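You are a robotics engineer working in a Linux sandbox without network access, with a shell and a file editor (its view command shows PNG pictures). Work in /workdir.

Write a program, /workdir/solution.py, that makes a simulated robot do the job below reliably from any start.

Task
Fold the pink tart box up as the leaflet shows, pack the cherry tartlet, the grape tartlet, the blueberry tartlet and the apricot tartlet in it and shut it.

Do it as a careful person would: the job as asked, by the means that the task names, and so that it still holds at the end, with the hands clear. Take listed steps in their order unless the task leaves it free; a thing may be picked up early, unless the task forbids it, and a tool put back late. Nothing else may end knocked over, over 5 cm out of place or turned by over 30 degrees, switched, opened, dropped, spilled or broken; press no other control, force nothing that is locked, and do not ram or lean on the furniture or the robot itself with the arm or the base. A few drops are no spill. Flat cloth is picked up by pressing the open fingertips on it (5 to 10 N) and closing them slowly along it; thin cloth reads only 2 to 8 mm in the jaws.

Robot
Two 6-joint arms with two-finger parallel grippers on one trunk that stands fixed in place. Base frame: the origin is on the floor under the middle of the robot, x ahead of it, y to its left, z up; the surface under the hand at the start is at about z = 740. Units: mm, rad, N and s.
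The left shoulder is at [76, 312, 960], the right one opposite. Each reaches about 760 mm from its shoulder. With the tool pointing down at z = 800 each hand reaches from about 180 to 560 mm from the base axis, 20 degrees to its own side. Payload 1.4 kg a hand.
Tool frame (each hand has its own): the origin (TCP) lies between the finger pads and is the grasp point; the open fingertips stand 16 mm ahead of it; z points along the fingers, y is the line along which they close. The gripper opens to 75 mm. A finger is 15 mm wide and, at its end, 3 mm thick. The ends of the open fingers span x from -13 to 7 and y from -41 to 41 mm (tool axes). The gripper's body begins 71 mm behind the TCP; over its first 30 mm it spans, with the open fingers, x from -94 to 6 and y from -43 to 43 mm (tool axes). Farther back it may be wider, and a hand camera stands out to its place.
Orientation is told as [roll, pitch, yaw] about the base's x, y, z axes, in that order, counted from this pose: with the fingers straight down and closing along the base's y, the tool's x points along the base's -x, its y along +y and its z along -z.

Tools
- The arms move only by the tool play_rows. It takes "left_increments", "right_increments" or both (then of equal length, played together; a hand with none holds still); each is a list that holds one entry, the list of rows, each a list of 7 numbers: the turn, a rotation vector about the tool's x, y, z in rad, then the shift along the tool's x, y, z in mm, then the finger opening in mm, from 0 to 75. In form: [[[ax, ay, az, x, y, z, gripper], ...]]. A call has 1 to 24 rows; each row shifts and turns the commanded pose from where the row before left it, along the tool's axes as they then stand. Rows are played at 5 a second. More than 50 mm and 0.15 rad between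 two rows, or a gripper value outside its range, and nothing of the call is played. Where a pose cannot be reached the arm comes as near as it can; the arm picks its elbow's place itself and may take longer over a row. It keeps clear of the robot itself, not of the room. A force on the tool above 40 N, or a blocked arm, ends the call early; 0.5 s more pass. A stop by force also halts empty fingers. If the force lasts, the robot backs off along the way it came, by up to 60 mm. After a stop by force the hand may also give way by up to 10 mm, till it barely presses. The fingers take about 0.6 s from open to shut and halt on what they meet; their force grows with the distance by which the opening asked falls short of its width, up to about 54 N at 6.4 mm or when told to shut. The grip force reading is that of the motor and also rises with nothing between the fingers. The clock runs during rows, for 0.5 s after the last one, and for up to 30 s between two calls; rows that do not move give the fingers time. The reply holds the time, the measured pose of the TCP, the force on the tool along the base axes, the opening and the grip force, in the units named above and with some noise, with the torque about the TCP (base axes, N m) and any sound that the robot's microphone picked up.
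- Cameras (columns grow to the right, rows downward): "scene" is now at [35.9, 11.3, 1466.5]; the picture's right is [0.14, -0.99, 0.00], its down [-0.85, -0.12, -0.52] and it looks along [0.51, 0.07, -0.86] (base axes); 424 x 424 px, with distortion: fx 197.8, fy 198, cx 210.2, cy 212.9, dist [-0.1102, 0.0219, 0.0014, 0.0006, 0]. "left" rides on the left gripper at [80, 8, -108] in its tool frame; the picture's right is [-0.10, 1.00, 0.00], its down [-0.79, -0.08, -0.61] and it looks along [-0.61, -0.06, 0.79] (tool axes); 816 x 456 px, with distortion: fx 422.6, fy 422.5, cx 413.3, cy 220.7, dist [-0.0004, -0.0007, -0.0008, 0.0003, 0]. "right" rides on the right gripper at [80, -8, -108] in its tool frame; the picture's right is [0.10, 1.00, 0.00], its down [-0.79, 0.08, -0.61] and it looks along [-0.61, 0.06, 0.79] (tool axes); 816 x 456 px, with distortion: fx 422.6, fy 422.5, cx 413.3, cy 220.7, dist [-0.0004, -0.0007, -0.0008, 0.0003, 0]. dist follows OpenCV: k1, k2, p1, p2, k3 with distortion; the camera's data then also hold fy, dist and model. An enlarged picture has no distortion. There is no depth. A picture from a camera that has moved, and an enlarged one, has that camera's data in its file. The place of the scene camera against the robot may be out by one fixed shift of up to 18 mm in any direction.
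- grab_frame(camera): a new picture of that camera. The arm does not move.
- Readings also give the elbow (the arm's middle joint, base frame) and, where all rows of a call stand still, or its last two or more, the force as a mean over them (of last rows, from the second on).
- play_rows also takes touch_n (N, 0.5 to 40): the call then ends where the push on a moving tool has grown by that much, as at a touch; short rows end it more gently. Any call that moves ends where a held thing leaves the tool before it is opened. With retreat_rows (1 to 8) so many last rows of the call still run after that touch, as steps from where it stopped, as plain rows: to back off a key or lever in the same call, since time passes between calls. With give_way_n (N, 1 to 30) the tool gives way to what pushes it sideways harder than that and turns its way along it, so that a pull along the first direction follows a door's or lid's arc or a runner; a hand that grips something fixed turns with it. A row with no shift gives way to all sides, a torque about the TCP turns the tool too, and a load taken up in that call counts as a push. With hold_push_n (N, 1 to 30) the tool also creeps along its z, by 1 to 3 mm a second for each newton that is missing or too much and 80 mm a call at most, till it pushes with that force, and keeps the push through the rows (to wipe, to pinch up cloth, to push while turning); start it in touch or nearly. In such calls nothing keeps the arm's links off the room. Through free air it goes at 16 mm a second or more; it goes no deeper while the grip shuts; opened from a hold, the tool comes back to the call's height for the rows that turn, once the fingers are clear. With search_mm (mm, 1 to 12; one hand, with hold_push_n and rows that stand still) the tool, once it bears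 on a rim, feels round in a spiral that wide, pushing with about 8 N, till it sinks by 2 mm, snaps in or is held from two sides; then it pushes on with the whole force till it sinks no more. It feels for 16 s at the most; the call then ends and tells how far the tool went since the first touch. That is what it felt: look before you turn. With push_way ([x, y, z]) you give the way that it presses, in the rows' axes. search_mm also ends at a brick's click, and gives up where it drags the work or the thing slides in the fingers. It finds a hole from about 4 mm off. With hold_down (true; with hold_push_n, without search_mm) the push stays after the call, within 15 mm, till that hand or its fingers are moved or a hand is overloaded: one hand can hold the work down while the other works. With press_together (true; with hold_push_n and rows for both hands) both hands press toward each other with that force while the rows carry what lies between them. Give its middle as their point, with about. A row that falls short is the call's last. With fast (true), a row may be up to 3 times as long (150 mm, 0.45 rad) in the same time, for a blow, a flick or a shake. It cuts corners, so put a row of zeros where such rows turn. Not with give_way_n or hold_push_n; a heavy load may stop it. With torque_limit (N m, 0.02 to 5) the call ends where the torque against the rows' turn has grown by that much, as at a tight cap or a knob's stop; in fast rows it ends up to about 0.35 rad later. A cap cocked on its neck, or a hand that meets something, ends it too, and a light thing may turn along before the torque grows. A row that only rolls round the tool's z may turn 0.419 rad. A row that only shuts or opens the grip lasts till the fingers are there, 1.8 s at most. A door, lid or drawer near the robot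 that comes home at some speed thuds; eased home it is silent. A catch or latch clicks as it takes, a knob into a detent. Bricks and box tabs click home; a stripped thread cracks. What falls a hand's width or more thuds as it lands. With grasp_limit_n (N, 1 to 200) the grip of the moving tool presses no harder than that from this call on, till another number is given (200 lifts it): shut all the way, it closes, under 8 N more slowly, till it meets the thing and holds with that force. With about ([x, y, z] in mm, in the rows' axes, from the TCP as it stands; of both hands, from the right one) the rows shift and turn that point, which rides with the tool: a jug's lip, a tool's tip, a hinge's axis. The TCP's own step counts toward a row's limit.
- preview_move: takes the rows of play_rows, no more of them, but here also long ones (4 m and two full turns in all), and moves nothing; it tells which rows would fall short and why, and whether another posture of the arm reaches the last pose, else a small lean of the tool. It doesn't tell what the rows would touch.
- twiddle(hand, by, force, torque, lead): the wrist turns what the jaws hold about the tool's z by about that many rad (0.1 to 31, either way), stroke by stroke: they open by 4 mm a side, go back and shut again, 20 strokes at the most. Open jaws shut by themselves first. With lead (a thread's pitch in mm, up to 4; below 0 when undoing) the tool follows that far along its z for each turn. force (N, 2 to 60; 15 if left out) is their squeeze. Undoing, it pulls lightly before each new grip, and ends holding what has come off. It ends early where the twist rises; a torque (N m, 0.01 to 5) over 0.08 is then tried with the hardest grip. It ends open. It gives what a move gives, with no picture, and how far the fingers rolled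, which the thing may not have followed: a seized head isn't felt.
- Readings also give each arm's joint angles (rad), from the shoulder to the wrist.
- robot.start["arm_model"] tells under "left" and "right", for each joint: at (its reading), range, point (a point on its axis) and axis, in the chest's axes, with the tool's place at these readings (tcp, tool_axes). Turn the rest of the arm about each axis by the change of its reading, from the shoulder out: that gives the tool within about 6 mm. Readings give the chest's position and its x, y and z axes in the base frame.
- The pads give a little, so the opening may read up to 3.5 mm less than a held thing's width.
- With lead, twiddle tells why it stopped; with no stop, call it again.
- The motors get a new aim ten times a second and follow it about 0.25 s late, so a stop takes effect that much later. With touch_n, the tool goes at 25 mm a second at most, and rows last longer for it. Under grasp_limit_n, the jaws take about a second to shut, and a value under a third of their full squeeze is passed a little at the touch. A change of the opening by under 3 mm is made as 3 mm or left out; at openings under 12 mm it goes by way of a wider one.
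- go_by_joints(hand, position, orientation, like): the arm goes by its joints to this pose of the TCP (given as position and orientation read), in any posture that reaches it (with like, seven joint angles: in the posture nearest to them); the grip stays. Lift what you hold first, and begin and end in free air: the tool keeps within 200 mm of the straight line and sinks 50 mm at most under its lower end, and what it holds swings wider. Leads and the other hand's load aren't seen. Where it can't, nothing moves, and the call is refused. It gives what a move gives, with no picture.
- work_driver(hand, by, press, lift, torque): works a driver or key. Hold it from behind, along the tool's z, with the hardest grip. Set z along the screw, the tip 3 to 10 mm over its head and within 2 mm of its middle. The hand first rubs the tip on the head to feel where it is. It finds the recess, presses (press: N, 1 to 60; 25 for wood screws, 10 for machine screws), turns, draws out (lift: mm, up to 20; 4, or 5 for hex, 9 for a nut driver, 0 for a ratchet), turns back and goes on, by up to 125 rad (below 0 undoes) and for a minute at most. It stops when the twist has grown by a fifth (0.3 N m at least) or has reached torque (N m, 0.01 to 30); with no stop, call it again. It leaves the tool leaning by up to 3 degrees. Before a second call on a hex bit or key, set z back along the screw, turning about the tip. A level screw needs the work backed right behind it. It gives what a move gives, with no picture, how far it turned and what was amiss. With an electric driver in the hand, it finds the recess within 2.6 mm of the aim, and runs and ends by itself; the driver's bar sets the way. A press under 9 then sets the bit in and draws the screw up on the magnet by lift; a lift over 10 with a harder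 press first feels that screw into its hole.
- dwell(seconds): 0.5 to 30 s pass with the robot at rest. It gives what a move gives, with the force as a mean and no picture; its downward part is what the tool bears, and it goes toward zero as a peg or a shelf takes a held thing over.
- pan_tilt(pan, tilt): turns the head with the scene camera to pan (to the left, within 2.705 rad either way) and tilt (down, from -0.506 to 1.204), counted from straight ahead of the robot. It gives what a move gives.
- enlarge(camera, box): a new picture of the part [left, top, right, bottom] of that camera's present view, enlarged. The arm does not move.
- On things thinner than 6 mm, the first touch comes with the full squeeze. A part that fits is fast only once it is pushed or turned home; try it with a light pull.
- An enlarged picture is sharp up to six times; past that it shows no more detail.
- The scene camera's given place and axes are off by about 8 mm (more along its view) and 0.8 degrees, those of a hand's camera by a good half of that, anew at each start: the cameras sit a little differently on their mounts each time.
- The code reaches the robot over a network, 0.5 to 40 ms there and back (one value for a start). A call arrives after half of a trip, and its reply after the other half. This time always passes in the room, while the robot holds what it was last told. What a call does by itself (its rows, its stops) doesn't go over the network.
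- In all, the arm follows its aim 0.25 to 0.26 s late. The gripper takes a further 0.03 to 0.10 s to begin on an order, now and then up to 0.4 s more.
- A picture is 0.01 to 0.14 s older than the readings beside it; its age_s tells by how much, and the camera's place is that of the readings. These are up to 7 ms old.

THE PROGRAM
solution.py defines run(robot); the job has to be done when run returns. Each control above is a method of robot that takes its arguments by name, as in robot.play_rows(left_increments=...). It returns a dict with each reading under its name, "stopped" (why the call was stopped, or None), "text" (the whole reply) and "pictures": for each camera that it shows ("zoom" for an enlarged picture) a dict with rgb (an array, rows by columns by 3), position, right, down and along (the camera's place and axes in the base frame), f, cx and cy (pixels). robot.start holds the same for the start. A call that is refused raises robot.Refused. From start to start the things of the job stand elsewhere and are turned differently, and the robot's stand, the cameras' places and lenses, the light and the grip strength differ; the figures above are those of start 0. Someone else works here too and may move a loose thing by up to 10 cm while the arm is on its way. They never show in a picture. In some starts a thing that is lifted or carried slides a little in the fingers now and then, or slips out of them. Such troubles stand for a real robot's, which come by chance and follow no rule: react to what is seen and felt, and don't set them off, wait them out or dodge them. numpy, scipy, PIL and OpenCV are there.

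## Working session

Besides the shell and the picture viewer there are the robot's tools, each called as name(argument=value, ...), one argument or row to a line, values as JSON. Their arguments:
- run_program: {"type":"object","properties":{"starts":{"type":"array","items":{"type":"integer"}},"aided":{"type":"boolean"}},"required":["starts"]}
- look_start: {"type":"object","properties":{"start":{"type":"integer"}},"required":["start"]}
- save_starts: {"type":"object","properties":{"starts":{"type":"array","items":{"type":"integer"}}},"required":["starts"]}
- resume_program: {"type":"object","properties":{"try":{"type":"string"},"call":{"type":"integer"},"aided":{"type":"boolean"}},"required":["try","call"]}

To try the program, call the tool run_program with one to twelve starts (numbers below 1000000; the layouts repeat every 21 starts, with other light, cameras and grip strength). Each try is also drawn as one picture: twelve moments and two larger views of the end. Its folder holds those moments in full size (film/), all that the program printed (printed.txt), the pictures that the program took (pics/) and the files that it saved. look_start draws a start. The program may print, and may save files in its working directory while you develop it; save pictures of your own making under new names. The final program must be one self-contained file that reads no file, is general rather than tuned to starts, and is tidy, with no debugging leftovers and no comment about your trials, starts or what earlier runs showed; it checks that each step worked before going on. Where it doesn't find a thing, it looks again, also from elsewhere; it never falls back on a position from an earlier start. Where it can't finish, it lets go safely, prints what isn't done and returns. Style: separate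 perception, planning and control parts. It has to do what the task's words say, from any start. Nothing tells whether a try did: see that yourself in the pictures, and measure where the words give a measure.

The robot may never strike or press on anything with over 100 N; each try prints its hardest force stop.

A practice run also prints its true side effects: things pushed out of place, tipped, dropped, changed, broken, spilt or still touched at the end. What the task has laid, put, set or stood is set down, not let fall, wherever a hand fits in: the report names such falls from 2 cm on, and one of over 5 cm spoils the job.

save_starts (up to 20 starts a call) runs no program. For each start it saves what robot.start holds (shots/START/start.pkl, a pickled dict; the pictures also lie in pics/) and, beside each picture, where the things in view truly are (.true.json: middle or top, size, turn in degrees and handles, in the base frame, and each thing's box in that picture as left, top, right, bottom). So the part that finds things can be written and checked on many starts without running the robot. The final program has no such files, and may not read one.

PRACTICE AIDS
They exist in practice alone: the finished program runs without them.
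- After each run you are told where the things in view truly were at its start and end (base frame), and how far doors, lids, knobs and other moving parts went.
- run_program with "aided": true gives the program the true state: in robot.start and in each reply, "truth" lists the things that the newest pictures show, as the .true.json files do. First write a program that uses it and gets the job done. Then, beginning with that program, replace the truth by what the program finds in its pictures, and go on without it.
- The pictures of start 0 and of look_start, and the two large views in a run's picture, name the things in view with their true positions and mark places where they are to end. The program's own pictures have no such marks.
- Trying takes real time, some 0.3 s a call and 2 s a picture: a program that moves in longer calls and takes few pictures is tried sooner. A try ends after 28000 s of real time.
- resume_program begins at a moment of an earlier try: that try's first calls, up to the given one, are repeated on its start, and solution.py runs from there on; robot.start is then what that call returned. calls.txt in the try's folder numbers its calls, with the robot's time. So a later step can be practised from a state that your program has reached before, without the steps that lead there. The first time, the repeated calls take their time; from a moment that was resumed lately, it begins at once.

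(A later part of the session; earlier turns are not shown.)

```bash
        for attempt in range(tries + 1):
            miss = np.linalg.norm(apply(tool, TIP) - apply(self.tool(hand), TIP))
            goal = self.posture(hand, tool, arm.q)
            if miss < within or attempt == tries or goal is None:
                return miss
            error = goal - arm.q
            lever = np.abs(arm.chain.torques(arm.q, unit(apply(tool, TIP) - apply(self.tool(hand), TIP)))) * 1000
            going = np.abs(error) * np.maximum(lever, 100) > 0.4
            slack = np.where(error > 0, np.maximum(arm.ahead, arm.strain), np.minimum(arm.astern, arm.strain))
            arm.lead = np.where(going, slack, arm.strain)
            command = np.where(going, goal + slack + BACKLASH * np.sign(error), arm.command)
            arm.goal = goal
            self.call("play_rows", **{f"{hand}_increments": [arm.rows_to(command, arm.grip, arm.pieces_to(command))]})
EOF
cat > ../dev/dbg.py <<'EOF'


# ---- development only ----
import pickle, time, os
TN={'near side':'right side','far side':'left side','near front ear':'right front ear','far front ear':'left front ear','near back ear':'right back ear','far back ear':'left back ear','front':'front wall','rim':'wall top','inner':'inner wall','back':'back wall','lid':'lid','flap':'lid flap','near wing':'right lid wing','far wing':'left lid wing'}
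def ab(n): return ''.join(w[0] for w in n.split()).upper() if ' ' in n else n
class Log:
    def __init__(s,robot):
        s.r=robot; s.log=[]; s.start=robot.start; s.Refused=robot.Refused; s.truth={}; s.clock=0; s.n=0; s.take(robot.start)
    def take(s,r):
        s.now={t['name']:t for t in r.get('truth') or []}; s.truth.update(s.now); s.clock=r.get('clock',s.clock)
    def __getattr__(s,n):
        f=getattr(s.r,n)
        def g(**k):
            r=f(**k); s.take(r); s.n+=1
            e={a:b for a,b in r.items() if a not in('pictures','text')}
            s.log.append((n,k,e))
            return r
        return g
    def save(s): pickle.dump(s.log,open('log.pkl','wb'))
    def tr(s):
        b=s.now.get('pink tart box'); o=''
        if b: o=f"box({b['centre'][0]:.0f},{b['centre'][1]:.0f},{b['centre'][2]:.0f}) y{(b['yaw']%360)-180:.0f} t{b['tilt']} "
        for k,v in TN.items():
            t=s.now.get('pink tart box '+v)
            if t and abs(t['now'])>0.4: o+=f"{ab(k)}={t['now']:.0f} "
        return o
def overlay(T,cam,name):
    im=np.ascontiguousarray(cam.rgb.copy()); f=T.last_fit
    for p,ok in zip(f['pixels'],f['fits']): cv2.circle(im,tuple(np.round(p).astype(int)),1,(0,255,0) if ok else (0,0,255),-1)
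    cv2.imwrite(name+'.jpg',im[...,::-1],[cv2.IMWRITE_JPEG_QUALITY,88])
def at_tip(p,R): return pose(R,np.asarray(p,float)-R@TIP)
class Dev:
    def __init__(s,robot):
        s.R=robot; s.M=Motion(robot); s.T=s.M.tracker; s.head=None
    def shapes(s,source):
        out=[]
        for h,a in s.M.arms.items():
            tool,pts,_=s.T.links(h,a.q); sh=robot_shapes(tool,pts,a.opening)
            out+=sh if h!=source else [sh[0]]+sh[-2:]
        return out
    def look(s,h,fingers=False,fit=True):
        cam=Camera(s.R.grab_frame(camera=h)['pictures'][h]); a=s.M.arms[h]
        if fingers: print('  fingers',h,round(s.T.see_fingers(cam,h,a.opening),2),np.round(s.T.get(h,'mount')[:3],1))
        if not fit: return
        r=s.T.see_box(cam,h,a.q,s.shapes(h)); overlay(s.T,cam,f'o{s.R.n:04d}_{h}')
        print(f'  look#{s.R.n} {h} {r[0]:.2f} {r[1]} | {s.est()}')
    def est(s):
        b=s.T.get('box'); return f'est({b[0]:.1f},{b[1]:.1f}) y{np.degrees(b[5]):.1f} '+' '.join(f'{ab(k)}={np.degrees(v):.0f}' for k,v in s.T.angles().items() if abs(v)>0.01)
    def zoom(s,p,half,fit=True):
        if s.head is None: s.head=Camera(s.R.grab_frame(camera='scene')['pictures']['scene'])
        u=s.head.project(np.asarray(p,float)); u=np.clip(u,half,423-half)
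        cam=Camera(s.R.enlarge(camera='scene',box=[int(u[0]-half),int(u[1]-half),int(u[0]+half),int(u[1]+half)])['pictures']['zoom'])
        if fit:
            r=s.T.see_box(cam,'head',None,s.shapes('head')); overlay(s.T,cam,f'o{s.R.n:04d}_head')
            print(f'  zoom#{s.R.n} {r[0]:.2f} {r[1]} | {s.est()}')
    def B(s,p): return apply(s.T.box(),p)
    def tip(s,h): return apply(np.linalg.inv(s.T.box()),apply(s.M.tool(h),TIP))
    def P(s,p,z,x): return s.T.box()@at_tip(p,axes(z,x))
    def swing(s,h,tool,opening=None):
        q=s.M.posture(h,tool)
        if q is None: raise Failed(f'{h} no posture {np.round(tool[:3,3])}')
        s.M.play({h:s.M.swing_of(h,q,opening)},free=True)
    def show(s,h,tag=''):
        a=s.M.arms[h]; aim=apply(np.linalg.inv(s.T.box()),apply(s.M.aim(h),TIP))
        print(f'#{s.R.n} {tag} {h[0]} tip{np.round(s.tip(h),1)} aim{np.round(aim)} F{np.round(a.force)} g{a.opening:.0f} | {s.R.tr()}')
    def start(s):
        b=s.R.truth['pink tart box']['centre']; s.T.reset(s.T.part['box'][[0,1,5]],[b[0],b[1],0],[.3,.3,.001])
        for h,sg in (('left',1),('right',-1)):
            tool=pose(turn([0,-0.1,0])@POINTING_DOWN,[230,sg*430,950]); s.M.jump(h,s.M.posture(h,tool))
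        s.R.pan_tilt(pan=float(np.arctan2(b[1]-30,b[0]-36)),tilt=1.05)
        s.zoom(s.B([0,-70,0]),80); s.zoom(s.B([0,20,0]),48)
    def calibrate(s):
        for h,views in (('right',[([-60,-60,100],[.1,.1,-1],[-1,0,0]),([-40,0,70],[.3,.2,-1],[-.3,-1,0]),([-60,-20,70],[.1,.3,-1],[-.5,1,0])]),
                        ('left',[([-40,100,100],[.3,-.3,-1],[-1,0.3,0]),([-40,70,70],[.3,-.5,-1],[0,1,0]),([-60,80,70],[.4,-.3,-1],[-1,-0.4,0])])):
            for k,v in enumerate(views):
                s.swing(h,s.P(*v),75); s.look(h,k==0)
            s.swing(h,s.P([-130,-200 if h=='right' else 250,170],[.1,0,-1],[-1,0,0]),0)
def run(robot):
    np.set_printoptions(precision=2,suppress=True,linewidth=200)
    R=Log(robot)
    try: exp(Dev(R))
    finally: R.save()
EOF
cat > ../mk.sh <<'EOF'
#!/bin/bash
cd /workdir; cat src/[a-z]_*.py dev/dbg.py dev/e.py > solution.py; python3 -c "import ast;ast.parse(open('solution.py').read())" && python3 solution.py; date
EOF
chmod +x ../mk.sh; cat > ../dev/e.py <<'EOF'
def exp(D):
    M=D.M; D.start(); D.calibrate()
    L=([.3,-.45,-1],[-1,.5,0]); Rr=([.35,.1,-1],[0,-1,0])
    D.swing('left',D.P([20,40,60],*L),0); D.show('left'); D.look('left')
    M.move('left',Step(D.P([20,40,12],*L),speed=60),free=True); D.show('left')
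    M.move('left',Step(D.P([20,40,3],*L),speed=25),Step(D.P([20,40,3],*L),push=[0,0,-10],rows=3)); D.show('left'); D.look('left'); D.show('left')
    D.swing('right',D.P([-138,-20,40],*Rr),0); D.show('right'); D.look('right')
    M.move('right',Step(D.P([-137,-20,10],*Rr),speed=50),free=True); D.show('right'); D.look('right'); D.show('right')
    print(M.settle('right',D.P([-137,-20,8],*Rr))); D.show('right')
    M.move('right',Step(D.P([-137,-20,1],*Rr),speed=15),Step(D.P([-137,-20,1],*Rr),push=[0,0,-3],rows=2)); D.show('right'); D.look('right'); D.show('right')
    for f in ([2,0,-2],[4,0,-1],[5,0,0],[5,0,1]):
        M.move('right',Step(D.P([-133,-20,1],*Rr),push=f,rows=2)); D.show('right',f)
    D.look('right')
    for a in (5,10,15,20,30,45,60,75,90,105,120,135):
        r=np.radians(a); rad=50 if a<40 else 42; f=(4 if a<30 else 1)*vec(np.cos(r),0,-np.sin(r))+1*vec(np.sin(r),0,np.cos(r))
        M.move('right',Step(D.P([-81.5-rad*np.cos(r)-4*np.sin(r),-20,1.5+rad*np.sin(r)-3*(a>20)*np.cos(r)],*Rr),push=f,speed=30)); D.show('right',a)
        if a in (15,45,90,135): D.look('right',fit=False); D.look('left',fit=False)
    M.move('right',Step(D.P([-150,-20,70],*Rr),speed=60)); D.show('right')
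    for i in range(3):
        D.look('right',fit=False); M.call('dwell',seconds=8); D.show('right')
    D.zoom(D.B([0,0,0]),48,False)
EOF
../mk.sh
```

```text
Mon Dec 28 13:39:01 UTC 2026
```

run_program(
  starts=[6],
  aided=true,
)

```text
start 6: the program ran to its end; ended at 93 s after 69 calls; force stops 0; side effects: tart box is still touched; picture: runs/009_start6/film.png
truly, at the start (base frame, mm): pink tart box middle [410.0, -92.0, 742.0], turned -180.0 degrees; cherry tartlet middle [359.0, 411.0, 762.0], turned -124.0 degrees; pink tart box inside top [410.0, -94.0, 743.0], turned -180.0 degrees; grape tartlet middle [311.0, 340.0, 762.0], turned -101.0 degrees; blueberry tartlet middle [442.0, 356.0, 762.0], turned -78.0 degrees; apricot tartlet middle [394.0, 284.0, 762.0], turned -55.0 degrees; pink tart box right front ear middle [304.0, 20.0, 741.0], turned to 0.0 degrees (shut 90.0, open 0.0); pink tart box right side middle [304.0, -92.0, 742.0], turned to -0.0 degrees (shut 90.0, open 0.0); pink tart box front wall middle [410.0, 19.0, 741.0], turned to 0.0 degrees (shut 90.0, open 0.0); pink tart box wall top middle [410.0, 47.0, 741.0], turned to -0.0 degrees (shut 90.0, open 0.0); pink tart box inner wall middle [409.0, 74.0, 741.0], turned to -0.0 degrees (shut 90.0, open 0.0); pastry board middle [377.0, 348.0, 746.0], turned -124.0 degrees; pink tart box right back ear middle [304.0, -203.0, 742.0], turned to -0.0 degrees (shut 90.0, open 0.0); pink tart box back wall middle [410.0, -204.0, 742.0], turned to -0.0 degrees (shut 90.0, open 0.0); pink tart box left front ear middle [516.0, 20.0, 741.0], turned to 0.0 degrees (shut 90.0, open 0.0); pink tart box left side middle [516.0, -92.0, 742.0], turned to -0.0 degrees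 (shut 90.0, open 0.0)
truly, at the end (base frame, mm): pink tart box middle [411.0, -93.0, 741.0], turned -180.0 degrees; pink tart box inside top [411.0, -94.0, 743.0], turned -180.0 degrees; blueberry tartlet middle [442.0, 356.0, 762.0], turned -78.0 degrees; apricot tartlet middle [394.0, 284.0, 762.0], turned -55.0 degrees; pink tart box front wall middle [410.0, 19.0, 742.0], turned to 0.0 degrees (shut 90.0, open 0.0); pink tart box left side middle [517.0, -92.0, 742.0], turned to 0.0 degrees (shut 90.0, open 0.0); pink tart box right side middle [305.0, -94.0, 742.0], turned to 0.8 degrees (shut 90.0, open 0.0); pink tart box wall top middle [410.0, 47.0, 742.0], turned to -0.0 degrees (shut 90.0, open 0.0); pink tart box left front ear middle [516.0, 21.0, 742.0], turned to 0.0 degrees (shut 90.0, open 0.0); pink tart box inner wall middle [410.0, 74.0, 742.0], turned to -0.0 degrees (shut 90.0, open 0.0); pink tart box right front ear middle [304.0, 19.0, 742.0], turned to 0.0 degrees (shut 90.0, open 0.0); pink tart box back wall middle [412.0, -204.0, 741.0], turned to 0.0 degrees (shut 90.0, open 0.0); pink tart box left back ear middle [518.0, -202.0, 742.0], turned to 0.0 degrees (shut 90.0, open 0.0); box leaflet middle [682.0, -126.0, 873.0], turned -89.0 degrees; pink tart box lid middle [413.0, -310.0, 741.0], turned to -0.0 degrees (shut 90.0, open 0.0); pink tart box left lid wing middle [509.0, -312.0, 741.0], turned to 0.0 degrees (shut 90.0, open 0.0)
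truly, parts that move: pink tart box right front ear turns from 90 (shut) to 0 (open) degrees: 0 at the start, 0 to 0 on the way, 0 at the end; pink tart box right side turns from 90 (shut) to 0 (open) degrees: -0 at the start, -0 to 0.8 on the way, 0.8 at the end; pink tart box front wall turns from 90 (shut) to 0 (open) degrees: 0 at the start, 0 to 0 on the way, 0 at the end; pink tart box wall top turns from 90 (shut) to 0 (open) degrees: -0 at the start, -0 to -0 on the way, -0 at the end; pink tart box inner wall turns from 90 (shut) to 0 (open) degrees: -0 at the start, -0 to -0 on the way, -0 at the end; pink tart box right back ear turns from 90 (shut) to 0 (open) degrees: -0 at the start, -0 to -0 on the way, 0 at the end; pink tart box back wall turns from 90 (shut) to 0 (open) degrees: -0 at the start, -0 to -0 on the way, 0 at the end; pink tart box left front ear turns from 90 (shut) to 0 (open) degrees: 0 at the start, 0 to 0 on the way, 0 at the end
-136.7  -18.6    8.2] aim[-137.  -20.    8.] F[-1.  0.  3.] g0 | box(410,-92,741) y0 t0 
#35  r tip[-138.7  -20.2    2.4] aim[-137.  -20.    1.] F[-2. -0. 10.] g0 | box(410,-92,741) y0 t0 
  look#36 right 0.93 50 | est(410.0,-92.0) y-0.0 
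#36  r tip[-137.8  -20.2    2.8] aim[-136.  -20.    1.] F[-2. -0. 10.] g0 | box(410,-92,741) y0 t0 
#37 [2, 0, -2] r tip[-136.5  -20.7    3.2] aim[-133.  -20.    1.] F[-8. -2.  8.] g0 | box(410,-92,741) y0 t0 
#38 [4, 0, -1] r tip[-130.6  -17.9    3.6] aim[-133.  -20.    1.] F[-5. -1.  4.] g0 | box(410,-92,741) y0 t0 
#39 [5, 0, 0] r tip[-129.7  -17.9    3.6] aim[-133.  -20.    1.] F[-6. -2.  3.] g0 | box(411,-92,741) y0 t0 
#40 [5, 0, 1] r tip[-129.6  -17.9    3.6] aim[-133.  -20.    1.] F[-6. -2.  2.] g0 | box(411,-92,741) y0 t0 
  look#41 right 0.45 23 | est(410.0,-92.0) y-0.0 
#42 5 r tip[-118.9  -11.4   14.4] aim[-132.  -20.    6.] F[-1.  0. -3.] g0 | box(411,-93,741) y0 t0 NS=1 
#43 10 r tip[-109.5   -2.9   23.1] aim[-131.  -20.   10.] F[-0.  1. -3.] g0 | box(411,-93,741) y0 t0 NS=1 
#44 15 r tip[-110.1   -4.3   26.7] aim[-131.  -20.   14.] F[-2.  0. -4.] g0 | box(411,-93,741) y0 t0 NS=1 
#47 20 r tip[-110.6   -5.5   29. ] aim[-130.  -20.   19.] F[-1.  0. -4.] g0 | box(411,-93,741) y0 t0 NS=1 
#48 30 r tip[-115.7  -11.1   31.8] aim[-127.  -20.   24.] F[-1. -1. -3.] g0 | box(411,-93,741) y0 t0 NS=1 
#49 45 r tip[-105.7  -13.5   35.7] aim[-114.  -20.   29.] F[-2. -0. -1.] g0 | box(411,-93,741) y0 t0 NS=1 
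#52 60 r tip[-98.3 -14.2  41.5] aim[-106.  -20.   36.] F[-0.  0. -3.] g0 | box(411,-93,741) y0 t0 NS=1 
#53 75 r tip[-88.1 -11.3  48.3] aim[-96. -20.  41.] F[-2. -2. -1.] g0 | box(411,-93,741) y0 t0 NS=1 
#54 90 r tip[-82.3 -15.6  44.5] aim[-86. -20.  43.] F[-3. -2.  2.] g0 | box(411,-93,741) y0 t0 NS=1 
#57 105 r tip[-73.7 -17.8  42.3] aim[-74. -20.  43.] F[-3. -2.  1.] g0 | box(411,-93,741) y0 t0 NS=1 
#58 120 r tip[-66.3 -18.3  35.8] aim[-64. -20.  39.] F[-3. -1.  2.] g0 | box(411,-93,741) y0 t0 NS=1 
#59 135 r tip[-57.  -17.9  30.3] aim[-55. -20.  33.] F[-4. -1.  2.] g0 | box(411,-93,741) y0 t0 NS=1 
#62  r tip[-147.4  -17.5   72.2] aim[-150.  -20.   70.] F[ 3.  4. -2.] g0 | box(411,-93,741) y0 t0 NS=1 
#64  r tip[-149.1  -19.9   71.5] aim[-150.  -20.   70.] F[ 3.  2. -1.] g0 | box(411,-93,741) y0 t0 NS=1 
#66  r tip[-149.7  -20.2   71.4] aim[-150.  -20.   70.] F[ 2.  2. -2.] g0 | box(411,-93,741) y0 t0 NS=1 
#68  r tip[-150.1  -20.9   71.2] aim[-150.  -20.   70.] F[ 1.  2. -0.] g0 | box(411,-93,741) y0 t0 NS=1
```

```bash
cd /workdir && ls && ls runs && wc -l src/*.py dev/*.py && cat mk.sh && cat src/a_geometry.py
```

```text
dev
mk.sh
pics
runs
shots
solution.py
src
start0
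tmp
002_start1
003_start0
004_start0
005_start0
006_start6
007_start0
007_start6
007_start9
008_start9
009_start6
  219 src/a_geometry.py
  355 src/b_perception.py
  180 src/c_control.py
   26 dev/an1.py
   39 dev/an2.py
   83 dev/dbg.py
   21 dev/e.py
   60 dev/fing.py
   68 dev/flat.py
   44 dev/kin.py
   75 dev/lib0.py
   22 dev/mont.py
   25 dev/util.py
 1217 total
#!/bin/bash
cd /workdir; cat src/[a-z]_*.py dev/dbg.py dev/e.py > solution.py; python3 -c "import ast;ast.parse(open('solution.py').read())" && python3 solution.py; date
"""Fold the pink tart box, pack the four tartlets in it and shut it.

Units are mm, rad, N and s.  Box axes: x across the box (away from the robot), y towards its
front wall, z up from the table.  Panels are described as they lie in the flat blank.
"""
import cv2
import numpy as np
from scipy.ndimage import map_coordinates
from scipy.spatial.transform import Rotation

# ======================================================================================
# Geometry
# ======================================================================================

TABLE = 740.0
EX, EY, EZ = np.eye(3)
HANDS = ("left", "right")
POINTING_DOWN = np.diag([-1.0, 1.0, -1.0])


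class Failed(Exception):
    """A step could not be done."""


def vec(*values):
    return np.array(values, float)


def unit(v):
    v = np.asarray(v, float)
    return v / np.maximum(np.linalg.norm(v, axis=-1, keepdims=True), 1e-12)


def cross(a, b):
    return a[..., [1, 2, 0]] * b[..., [2, 0, 1]] - a[..., [2, 0, 1]] * b[..., [1, 2, 0]]


def turn(v):
    """Rotation matrix of a rotation vector."""
    return cv2.Rodrigues(np.asarray(v, float))[0]


def turn_of(matrix):
    """Rotation vector of a rotation matrix."""
    return Rotation.from_matrix(matrix).as_rotvec()


def pose(rotation=np.eye(3), position=(0, 0, 0)):
    matrix = np.eye(4)
    matrix[:3, :3], matrix[:3, 3] = rotation, position
    return matrix


def turn_about(point, v):
    rotation = turn(v)
    return pose(rotation, point - rotation @ point)


def apply(matrix, points):
    return np.asarray(points, float) @ matrix[:3, :3].T + matrix[:3, 3]


def axes(z, x):
    """Rotation with the given z axis and its x axis as near to x as can be."""
    z = unit(z)
    x = unit(np.asarray(x, float) - z * np.dot(x, z))
    return np.stack([x, cross(z, x), z], 1)


def blend(a, b, share):
    """The pose that lies that share of the way from a to b."""
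    rotation = a[:3, :3] @ turn(share * turn_of(a[:3, :3].T @ b[:3, :3]))
    return pose(rotation, a[:3, 3] + share * (b[:3, 3] - a[:3, 3]))


def hinge_twist(point, axis):
    """Motion (shift of the origin, turn) made by a unit turn about an axis through a point."""
    return np.concatenate([cross(point, axis), axis], -1)


def rigid_twists(point, frame=np.eye(3)):
    """Six twists: shifts along the frame's axes, then turns about them through the point."""
    return np.vstack([np.hstack([frame.T, np.zeros((3, 3))]), hinge_twist(point[None], frame.T)])


# ======================================================================================
# The box
# ======================================================================================

CARD = 3.0
HALF_WIDTH, HALF_LENGTH, HEIGHT = 81.5, 86.5, 49.0


class Panel:
    """One stiff piece of the blank.  Its outline starts and ends on the crease it hangs from."""

    def __init__(self, name, parent, pivot, axis, outline, creases=()):
        self.name, self.parent = name, parent
        self.pivot, self.axis = vec(*pivot, CARD / 2), vec(*axis, 0)
        self.outline = np.array(outline, float)
        self.cuts = [(a, b) for i, (a, b) in enumerate(zip(self.outline, self.outline[1:])) if i not in creases]
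        hull = cv2.convexHull(self.outline.astype(np.float32))[:, 0].astype(float)
        self.middle = hull.mean(0)
        normals = unit(np.roll(hull, -1, 0) - hull)[:, ::-1] * [1, -1]
        self.normals = normals * np.sign(((hull - self.middle) * normals).sum(1))[:, None]
        self.limits = (hull * self.normals).sum(1)

    def outside(self, points):
        """How far points of the blank's plane lie outside the panel (below 0 within it)."""
        return (points[..., :2] @ self.normals.T - self.limits).max(-1)


def make_panels():
    def mirrored(half):
        return half + [(-x, y) for x, y in half[::-1]]

    panels = [
        Panel("base", None, (0, 0), (0, 0), mirrored([(81.5, -86.5), (81.5, 86.5)]), range(3)),
        Panel("front", "base", (0, 86.5), (1, 0), mirrored([(81.5, 86.5), (82.9, 92), (82.9, 136.8)]), [0, 2, 4]),
        Panel("rim", "front", (0, 135.5), (1, 0), mirrored([(78.3, 135.5), (78.3, 142.5)]), range(3)),
        Panel("inner", "rim", (0, 142.5), (1, 0),
              mirrored([(78.3, 142.5), (75.8, 189.8), (62, 189.8), (60.5, 192.7), (29, 192.7), (27.5, 189.8)])),
        Panel("back", "base", (0, -86.5), (-1, 0), mirrored([(81.7, -86.5), (81.7, -135.5)]), [1]),
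        Panel("lid", "back", (0, -135.5), (-1, 0), mirrored([(77.7, -135.5), (77.7, -298.5)]), range(3)),
        Panel("flap", "lid", (0, -298.5), (-1, 0), mirrored([(72, -298.5), (61, -340)]))]
    for side, s in (("far", 1), ("near", -1)):
        def placed(points):
            return [(s * x, y) for x, y in points]

        panels += [
            Panel(f"{side} side", "base", (s * 81.5, 0), (0, -s),
                  placed([(81.5, 84), (130.3, 84), (130.3, -84), (81.5, -84)]), [0, 2]),
            Panel(f"{side} front ear", f"{side} side", (0, 83.5), (1, 0),
                  placed([(84.6, 83.5), (84.6, 143.6), (118, 143.6), (128.4, 123.6), (128.4, 83.5)])),
            Panel(f"{side} back ear", f"{side} side", (0, -83.5), (-1, 0),
                  placed([(85, -83.5), (85, -139.4), (119, -139.4), (128.7, -119.5), (128.7, -83.5)])),
            Panel(f"{side} wing", "lid", (s * 77, 0), (0, -s),
                  placed([(77.7, -142), (85, -144), (93, -150.5), (101, -159), (109, -171), (118.3, -186.5),
                          (118.3, -276.3), (77.7, -291.5)]))]
    return {panel.name: panel for panel in panels}


PANELS = make_panels()
HINGES = [name for name in PANELS if name != "base"]
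SLOTS = [np.array([(s * 26.3, 78), (s * 63.2, 78), (s * 63.2, 82.7), (s * 26.3, 82.7), (s * 26.3, 78)]) for s in (1, -1)]


def lineage(name):
    """The hinges that move a panel."""
    return [] if name == "base" else lineage(PANELS[name].parent) + [name]


def fold(base, angles):
    """For each panel the pose that takes it from the flat blank to where it is."""
    poses = {"base": base}
    for name in HINGES:
        panel = PANELS[name]
        poses[name] = poses[panel.parent] @ turn_about(panel.pivot, panel.axis * angles.get(name, 0.0))
    return poses


# ======================================================================================
# The arms
# ======================================================================================

TIP = vec(3, 0, 15)


class Chain:
    """Kinematics of one arm.  Poses are those of the TCP."""

    USED = [0, 1, 3, 4, 5, 6]

    def __init__(self, start, hand):
        model = start["arm_model"][hand]
        chest = vec(*start["chest position"])
        self.zero = vec(*model["at"])[self.USED]
        self.low, self.high = np.array(model["range"])[self.USED].T
        self.points = np.array(model["point"])[self.USED] + chest
        self.axes = unit(np.array(model["axis"])[self.USED])
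        self.tool = pose(axes(model["tool_axes"][2], model["tool_axes"][0]), model["tcp"] + chest)

    def links(self, q):
        """The tool's pose, and a point and the direction of each joint's axis."""
        moved, points, directions = np.eye(4), np.empty((6, 3)), np.empty((6, 3))
        for j in range(6):
            points[j], directions[j] = apply(moved, self.points[j]), moved[:3, :3] @ self.axes[j]
            moved = moved @ turn_about(self.points[j], self.axes[j] * (q[j] - self.zero[j]))
        return moved @ self.tool, points, directions

    def forward(self, q):
        return self.links(q)[0]

    def solve(self, goal, q):
        """Joint angles near q for a pose, and what is left of the miss (about mm)."""
        q = np.array(q, float)
        for _ in range(40):
            tool, points, directions = self.links(q)
            miss = np.r_[(goal[:3, 3] - tool[:3, 3]) / 200, turn_of(goal[:3, :3] @ tool[:3, :3].T)]
            if np.abs(miss).max() < 5e-5:
                break
            jacobian = np.vstack([cross(directions, tool[:3, 3] - points).T / 200, directions.T])
            step = np.linalg.solve(jacobian.T @ jacobian + 1e-4 * np.eye(6), jacobian.T @ miss)
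            q = q + step * min(1.0, 0.4 / np.abs(step).max())
        return q, 200 * np.linalg.norm(miss)

    def guess(self, goal):
        """A posture from which solve finds the usual, elbow-up solution."""
        dx, dy = goal[:2, 3] - self.points[0, :2]
        return vec(np.arctan2(dy, dx) * self.axes[0, 2], 0.8, 1.3, 0.6, 1.57, 0.0)

    def margin(self, q):
        """How far the nearest joint is from its end."""
        return min((q - self.low).min(), (self.high - q).min())

    def torques(self, q, force):
        """Joint torques (N m) that make the fingertips push with a force."""
        tool, points, directions = self.links(q)
        return cross(directions, apply(tool, TIP) - points) @ force / 1000
```

```bash
cd /workdir && cat src/b_perception.py
```

```text
# ======================================================================================
# Perception
# ======================================================================================

class Camera:
    """A picture with its lens.  The pose's axes are right, down and along."""

    def __init__(self, picture):
        self.rgb = np.asarray(picture["rgb"])
        self.focal = vec(picture["f"], picture.get("fy") or picture["f"])
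        self.centre = vec(picture["cx"], picture["cy"])
        dist = picture.get("dist")
        self.dist = np.zeros(5) if dist is None else vec(*dist)
        self.given = pose(axes(picture["along"], picture["right"]), picture["position"])
        self.pose = self.given

    def project(self, points):
        local = (points - self.pose[:3, 3]) @ self.pose[:3, :3]
        depth = np.maximum(local[..., 2], 1.0)
        x, y = local[..., 0] / depth, local[..., 1] / depth
        k1, k2, p1, p2, k3 = self.dist
        r2 = np.minimum(x * x + y * y, 4.0)
        gain = 1 + r2 * (k1 + r2 * (k2 + r2 * k3))
        bent = np.stack([x * gain + 2 * p1 * x * y + p2 * (r2 + 2 * x * x),
                         y * gain + p1 * (r2 + 2 * y * y) + 2 * p2 * x * y], -1)
        return bent * self.focal + self.centre

    def slopes(self, points):
        """Pixels per mm of each point's motion along x, y and z."""
        at = self.project(points)
        return np.stack([self.project(points + 0.1 * axis) - at for axis in np.eye(3)], -1) / 0.1

    def shows(self, pixels, border=3):
        height, width = self.rgb.shape[:2]
        return ((pixels > border) & (pixels < vec(width, height) - 1 - border)).all(-1)


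def sample(image, pixels, order=1):
    return map_coordinates(image, [pixels[..., 1], pixels[..., 0]], order=order, mode="nearest")


def image_normals(slopes, tangents, outward):
    along = unit(np.einsum("nij,nj->ni", slopes, tangents))
    normals = along[:, ::-1] * [1, -1]
    return normals * np.sign((normals * np.einsum("nij,nj->ni", slopes, outward)).sum(1))[:, None]


def find_drops(image, pixels, normals, reach, blocked=None):
    """Along each normal, within its reach: where the image falls most steeply, and by how much."""
    steps = np.arange(-np.ceil(reach.max()) - 1.5, np.ceil(reach.max()) + 1.6, 0.5)
    lines = pixels[:, None] + normals[:, None] * steps[:, None]
    beside = 1.5 * normals[:, None, ::-1] * [1, -1]
    profile = (sample(image, lines - beside) + sample(image, lines) + sample(image, lines + beside)) / 3
    drops, steps = profile[:, :-4] - profile[:, 4:], steps[2:-2]
    if blocked is not None:
        drops = drops * (1 - sample(blocked, lines[:, 2:-2], 0))
    favour = np.clip(1 - 0.5 * (steps / (reach[:, None] + 0.5)) ** 2, 0, 1) * (np.abs(steps) <= reach[:, None])
    best = np.clip((drops * favour).argmax(1), 1, len(steps) - 2)
    before, peak, after = (drops[np.arange(len(best)), best + k] for k in (-1, 0, 1))
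    shift = np.clip(0.5 * (before - after) / np.minimum(before - 2 * peak + after, -1e-6), -1, 1)
    return steps[best] + 0.5 * shift, np.where(peak >= np.maximum(before, after), peak, 0.0)


def points_along(a, b, spacing, inset=1.5):
    length = np.linalg.norm(b - a)
    count = int((length - 2 * inset) / spacing + 0.6)
    shares = (inset + (np.arange(count) + 0.5) / max(count, 1) * (length - 2 * inset)) / length
    return a + shares[:, None] * (b - a)


def make_edge_points():
    """Points on the blank's cut edges and creases: place, direction, outward normal, panel, edge, kind."""
    rows = []

    def add(name, a, b, outward, crease):
        for point in points_along(a, b, 5.0):
            rows.append((*point, CARD / 2, *unit(b - a), 0, *outward, 0, list(PANELS).index(name), add.edge, crease))
        add.edge += 1

    add.edge = 0
    for panel in PANELS.values():
        for a, b in panel.cuts:
            normal = unit(b - a)[::-1] * [1, -1]
            add(panel.name, a, b, normal * np.sign(normal @ (a - panel.middle)), 0)
        if panel.parent:
            a, b = (vec(*p, 0) - panel.pivot for p in panel.outline[[0, -1]])
            a, b = (panel.pivot[:2] + panel.axis[:2] * (p @ panel.axis) for p in (a, b))
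            normal = panel.axis[1::-1] * [1, -1]
            add(panel.name, a, b, normal * np.sign(normal @ (a - panel.middle)), 1)
    for slot in SLOTS:
        for a, b in zip(slot, slot[1:]):
            add("base", a, b, unit(slot[:4].mean(0) - (a + b) / 2), 0)
    rows = np.array(rows)
    return rows[:, :3], rows[:, 3:6], rows[:, 6:9], rows[:, 9].astype(int), rows[:, 10].astype(int), rows[:, 11] > 0


EDGE_AT, EDGE_ALONG, EDGE_OUT, EDGE_PANEL, EDGE_ID, EDGE_IS_CREASE = make_edge_points()
MOVED_BY = np.array([[hinge in lineage(name) for hinge in HINGES] for name in PANELS])
PARENT_OF = np.array([list(PANELS).index(panel.parent or "base") for panel in PANELS.values()])


def panels_hit(poses, eye, points):
    """For each panel and sight line: how far behind the point the line meets the panel (nan: not at all)."""
    behind = np.full((len(PANELS), len(points)), np.nan)
    for i, (name, panel) in enumerate(PANELS.items()):
        rotation, origin = poses[name][:3, :3], poses[name][:3, 3]
        start, ends = (eye - origin) @ rotation, (points - origin) @ rotation
        ways = unit(ends - start)
        travel = (CARD / 2 - start[2]) / np.where(np.abs(ways[:, 2]) < 1e-6, 1e-6, ways[:, 2])
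        hit = (panel.outside(start + ways * travel[:, None]) < 0) & (travel > 0)
        behind[i, hit] = (travel - np.linalg.norm(ends - start, axis=1))[hit]
    return behind


def visible_edges(poses, eye):
    """The box's edge points that an eye sees with card on their inner side and something else outside."""
    placed = np.array(list(poses.values()))
    rotations = placed[EDGE_PANEL, :3, :3]
    points = np.einsum("nij,nj->ni", rotations, EDGE_AT) + placed[EDGE_PANEL, :3, 3]
    along, outward = (np.einsum("nij,nj->ni", rotations, v) for v in (EDGE_ALONG, EDGE_OUT))
    view = unit(eye - points)
    facing = (rotations[:, :, 2] * view).sum(1)
    cut_shows = ((outward * view).sum(1) > 0.15) & ~EDGE_IS_CREASE
    across = unit(cross(along, view))
    across *= np.sign((across * outward).sum(1))[:, None]
    parent_inward = np.einsum("nij,nj->ni", placed[PARENT_OF[EDGE_PANEL], :3, :3], EDGE_OUT)
    on_skyline = (parent_inward * across).sum(1) < 0.05
    points = points + CARD / 2 * np.where(EDGE_IS_CREASE[:, None], across, np.sign(facing)[:, None] * rotations[:, :, 2])
    own = np.arange(len(PANELS))[:, None] == EDGE_PANEL
    before = np.where(own, np.nan, panels_hit(poses, eye, points - 1.5 * across))
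    beyond = np.where(own, np.nan, panels_hit(poses, eye, points + 2.0 * across))
    hidden = (before < -2.5).any(0) | (beyond < -2.5).any(0)
    against_card = (beyond > -2.5).any(0)
    usable = (np.abs(facing) > 0.2) & ~hidden & (cut_shows | ~against_card) & (on_skyline | ~EDGE_IS_CREASE)
    return np.flatnonzero(usable), points[usable], along[usable], across[usable]


def finger_edges(opening):
    """Points, directions and outward normals of the fingers' outline as their own camera sees it."""
    pieces = [((6.5, 2.36, 13.3), (6.5, 6.37, -9.3), 8, EY), ((6.5, 6.97, -12.3), (6.5, 23.56, -52), 10, EY),
              ((6.5, 0.9, 14.26), (6.5, 2.1, 14.26), 3, EZ)]
    if opening > 50:
        pieces += [((-8.68, 0, 12.26), (-19.25, 0, 0.1), 5, -EY), ((-20.25, 0, -1.9), (-42.23, 0, -35), 8, -EY)]
    rows = [np.r_[(point + EY * opening / 2) * side, np.subtract(b, a) * side, outward * side]
            for side in (vec(1, 1, 1), vec(1, -1, 1)) for a, b, count, outward in pieces
            for point in np.linspace(a, b, count)]
    return np.split(np.array(rows), 3, axis=1)


def card_brightness(rgb):
    """An image in which the pink card is brighter than the table, its own cut edges and the robot."""
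    rgb = rgb.astype(np.float32)
    return cv2.GaussianBlur(rgb[..., 2] - 0.45 * rgb[..., 1], (0, 0), 0.8)


def robot_shapes(tool, joints, opening):
    """Convex pieces that enclose one arm, as (corners, padding)."""
    def block(xs, ys, zs):
        return apply(tool, [(x, y, z) for x in xs for y in ys for z in zs])

    shapes = [(block((-94, 6), (-48, 48), (-101, -60)), 3), (apply(tool, [(-44, 0, -95), (-44, 0, -175)]), 35),
              (apply(tool, [(-20, 0, -125), (80, 0, -120)]), 14), (apply(tool, [(80, 0, -110)]), 24),
              (joints[4:6], 50), (joints[3:5], 55), (joints[2:4], 50), (joints[1:3], 55)]
    for s in (1, -1):
        finger = [(7, 0, 15), (-8, 0, 15), (7, 3, 15), (-8, 3, 15), (7, 0, -62), (7, 27, -62), (-70, 0, -62), (-70, 27, -62)]
        shapes.append((apply(tool, (finger + EY * opening / 2) * [1, s, 1]), 2))
    return shapes


def paint_shapes(camera, shapes):
    mask = np.zeros(camera.rgb.shape[:2], np.uint8)
    for corners, padding in shapes:
        cloud = (corners[:, None] + padding * np.vstack([np.eye(3), -np.eye(3), unit(np.indices((2, 2, 2)).reshape(3, -1).T - 0.5)])).reshape(-1, 3)
        depth = (cloud - camera.pose[:3, 3]) @ camera.pose[:3, 2]
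        if (depth > 15).sum() >= 3:
            pixels = np.clip(camera.project(cloud[depth > 15]), -8000, 8000).astype(np.int32)
            cv2.fillConvexPoly(mask, cv2.convexHull(pixels), 1)
    return mask


class Tracker:
    """Kalman filter over the arms' and cameras' errors and the box's place and crease angles."""

    def __init__(self, chains):
        self.chains = chains
        spreads = {"head": [12] * 3 + [0.012] * 3, "box": [20, 20, 0.1, 0.0005, 0.0005, 0.05], "creases": [0.002] * len(HINGES)}
        for hand in HANDS:
            spreads.update({(hand, "joints"): [0.03] * 6, (hand, "wobble"): WOBBLE,
                            (hand, "base"): [8, 8, 5, 0.015, 0.015, 0.002], (hand, "mount"): [4] * 3 + [0.007] * 3})
        ends = np.cumsum([len(spread) for spread in spreads.values()])
        self.part = {key: np.arange(end - len(spread), end) for (key, spread), end in zip(spreads.items(), ends)}
        self.cov = np.diag(np.concatenate(list(spreads.values())) ** 2)
        self.x = np.zeros(len(self.cov))
        self.x[self.part["box"][2]] = TABLE
        self.seen_at = {hand: np.zeros(6) for hand in HANDS}

    def get(self, *key):
        return self.x[self.part[key if len(key) > 1 else key[0]]]

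    # ---- what is believed ----

    def box(self):
        values = self.get("box")
        return pose(turn(EZ * values[5]) @ turn([*values[3:5], 0]), values[:3])

    def angles(self):
        return dict(zip(HINGES, self.get("creases")))

    def panels(self):
        return fold(self.box(), self.angles())

    def arm_errors(self, hand, q):
        """The arm's true base pose, and what to add to its joint readings near posture q."""
        base = self.get(hand, "base")
        lasting = np.exp(-np.linalg.norm(q - self.seen_at[hand]) / WOBBLE_REACH)
        return (pose(position=base[:3]) @ turn_about(self.chains[hand].points[0], base[3:]),
                self.get(hand, "joints") + lasting * self.get(hand, "wobble"))

    def links(self, hand, q):
        base, offsets = self.arm_errors(hand, q)
        tool, points, directions = self.chains[hand].links(q + offsets)
        return base @ tool, apply(base, points), directions @ base[:3, :3].T

    def solve(self, hand, goal, near):
        """Joint readings at which the tool truly stands at a pose, and the miss."""
        base, offsets = self.arm_errors(hand, near)
        q, miss = self.chains[hand].solve(np.linalg.inv(base) @ goal, near + offsets)
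        return q - self.arm_errors(hand, q - offsets)[1], miss

    def mount(self, hand):
        s = 1 if hand == "left" else -1
        error = self.get(hand, "mount")
        return pose(turn(error[3:]) @ axes((-0.609, -0.06 * s, 0.791), (-0.097 * s, 0.995, 0)), vec(80, 8 * s, -108) + error[:3])

    def place(self, camera, source, q=None):
        """Set a camera's pose to the believed one; return the filter's entries that move it, and their twists."""
        if source == "head":
            error = self.get("head")
            camera.pose = pose(position=error[:3]) @ turn_about(camera.given[:3, 3], error[3:]) @ camera.given
            return self.part["head"], rigid_twists(camera.pose[:3, 3])
        tool, points, directions = self.links(source, q)
        camera.pose = tool @ self.mount(source)
        joints = hinge_twist(points, directions)
        return (np.concatenate([self.part[source, key] for key in ("joints", "wobble", "base", "mount")]),
                np.vstack([joints, joints, rigid_twists(points[0]), rigid_twists(camera.pose[:3, 3], tool[:3, :3])]))

    # ---- what has been done ----

    def reset(self, index, value, spread):
        self.x[index] = value
        self.cov[index, :] = self.cov[:, index] = 0
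        self.cov[index, index] = np.square(spread)

    def expect(self, crease, angle, spread):
        self.reset(self.part["creases"][HINGES.index(crease)], angle, spread)

    def box_may_move(self, shift, twist, by=(0, 0, 0)):
        index = self.part["box"][[0, 1, 5]]
        self.x[index] += by
        self.cov[index, index] += np.square([shift, shift, twist])

    def arm_moved(self, hand, q):
        lasting = np.exp(-np.linalg.norm(q - self.seen_at[hand]) / WOBBLE_REACH) * 0.9
        index = self.part[hand, "wobble"]
        self.x[index] *= lasting
        self.cov[index, :] *= lasting
        self.cov[:, index] *= lasting
        self.cov[index, index] += (1 - lasting ** 2) * WOBBLE ** 2
        self.seen_at[hand] = q.copy()

    # ---- what is seen ----

    def update(self, measure, reaches):
        """Iterated, robust update.  measure(reach, cov) gives rows of (jacobian, miss, spread, weight)."""
        prior, information = self.x.copy(), np.linalg.inv(self.cov)
        total = information
        for reach in reaches:
            jacobian, miss, spread, weight = measure(reach)
            step = np.zeros_like(prior)
            for scale in (max(1.0, reach / 2), max(1.0, reach / 4), max(1.0, reach / 8)):
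                left = (miss - jacobian @ step) / spread
                weights = weight / (spread * scale) ** 2 / (1 + (left / (1.5 * scale)) ** 2) ** 2
                total = information + jacobian.T @ (jacobian * weights[:, None])
                step = np.linalg.solve(total, jacobian.T @ (weights * miss) - information @ (self.x - prior))
            self.x = self.x + step
        self.cov = np.linalg.inv(total)
        self.cov = (self.cov + self.cov.T) / 2
        return np.abs(miss - jacobian @ step) < 2.5 * spread

    def see_fingers(self, camera, hand, opening):
        """Find how the hand's camera sits from the outline of its own fingers."""
        darkness = -cv2.GaussianBlur(camera.rgb.astype(np.float32).mean(2), (0, 0), 0.7)
        points, along, outward = finger_edges(opening)

        def measure(reach):
            camera.pose = self.mount(hand)
            slopes = camera.slopes(points)
            normals = image_normals(slopes, along, outward)
            miss, drop = find_drops(darkness, camera.project(points), normals, np.full(len(points), reach))
            pull = np.einsum("ni,nij->nj", normals, slopes)
            jacobian = np.zeros((len(points), len(self.x)))
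            jacobian[:, self.part[hand, "mount"]] = -np.hstack([pull, cross(points, pull)]) @ rigid_twists(camera.pose[:3, 3]).T
            return jacobian, miss, np.full(len(points), 0.5), 0.5 * (drop > 15)

        return self.update(measure, (35, 25, 15, 8, 4, 2, 2)).mean()

    def see_box(self, camera, source, q, shapes):
        """Fit the box's edges in a picture.  Returns the share of the edge points in view that were found."""
        if source != "head":
            self.arm_moved(source, q)
        self.place(camera, source, q)
        image = card_brightness(camera.rgb)
        blocked = paint_shapes(camera, shapes)
        doubt = self.cov.copy()
        last = {}

        def measure(reach):
            entries, twists = self.place(camera, source, q)
            poses = self.panels()
            index, points, along, outward = visible_edges(poses, camera.pose[:3, 3])
            pixels = camera.project(points)
            depth = (points - camera.pose[:3, 3]) @ camera.pose[:3, 2]
            keep = camera.shows(pixels) & (depth > 30) & (sample(blocked, pixels, 0) == 0)
            index, points, along, outward, pixels, depth = (v[keep] for v in (index, points, along, outward, pixels, depth))
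            jacobian = np.zeros((len(index), len(self.x)))
            if len(index) == 0:
                last.update(index=index, found=np.zeros(0, bool), pixels=pixels, normals=pixels, miss=depth)
                return jacobian, depth, depth, depth
            slopes = camera.slopes(points)
            normals = image_normals(slopes, along, outward)
            pull = np.einsum("ni,nij->nj", normals, slopes)
            lines = np.hstack([pull, cross(points, pull)])
            creases = np.array([hinge_twist(apply(poses[name], PANELS[name].pivot), poses[name][:3, :3] @ PANELS[name].axis)
                                for name in HINGES])
            jacobian[:, entries] = -lines @ twists.T
            jacobian[:, self.part["box"]] = lines @ rigid_twists(poses["base"][:3, 3]).T
            jacobian[:, self.part["creases"]] = lines @ creases.T * MOVED_BY[EDGE_PANEL[index]]
            spread = np.hypot(0.4, np.where(EDGE_IS_CREASE[index], 0.6, 0.25) * camera.focal[0] / depth)
            unsure = np.sqrt(np.einsum("ni,ij,nj->n", jacobian, doubt, jacobian))
            miss, drop = find_drops(image, pixels, normals, np.minimum(3 * unsure + 3 * spread, reach + spread), blocked)
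            found = drop > 6
            crowd = np.bincount(EDGE_ID[index], found)[EDGE_ID[index]]
            last.update(index=index, found=found, pixels=pixels, normals=normals, miss=miss)
            return jacobian, miss, spread, found / (1 + crowd / 4)

        fits = self.update(measure, (45, 30, 20, 12, 7, 4, 2, 2)) & last["found"]
        self.place(camera, source, q)
        self.last_fit = dict(last, fits=fits)
        return fits.sum() / max(len(fits), 1), fits.sum()


WOBBLE = vec(0.0015, 0.0015, 0.002, 0.003, 0.003, 0.003)
WOBBLE_REACH = 0.8
```

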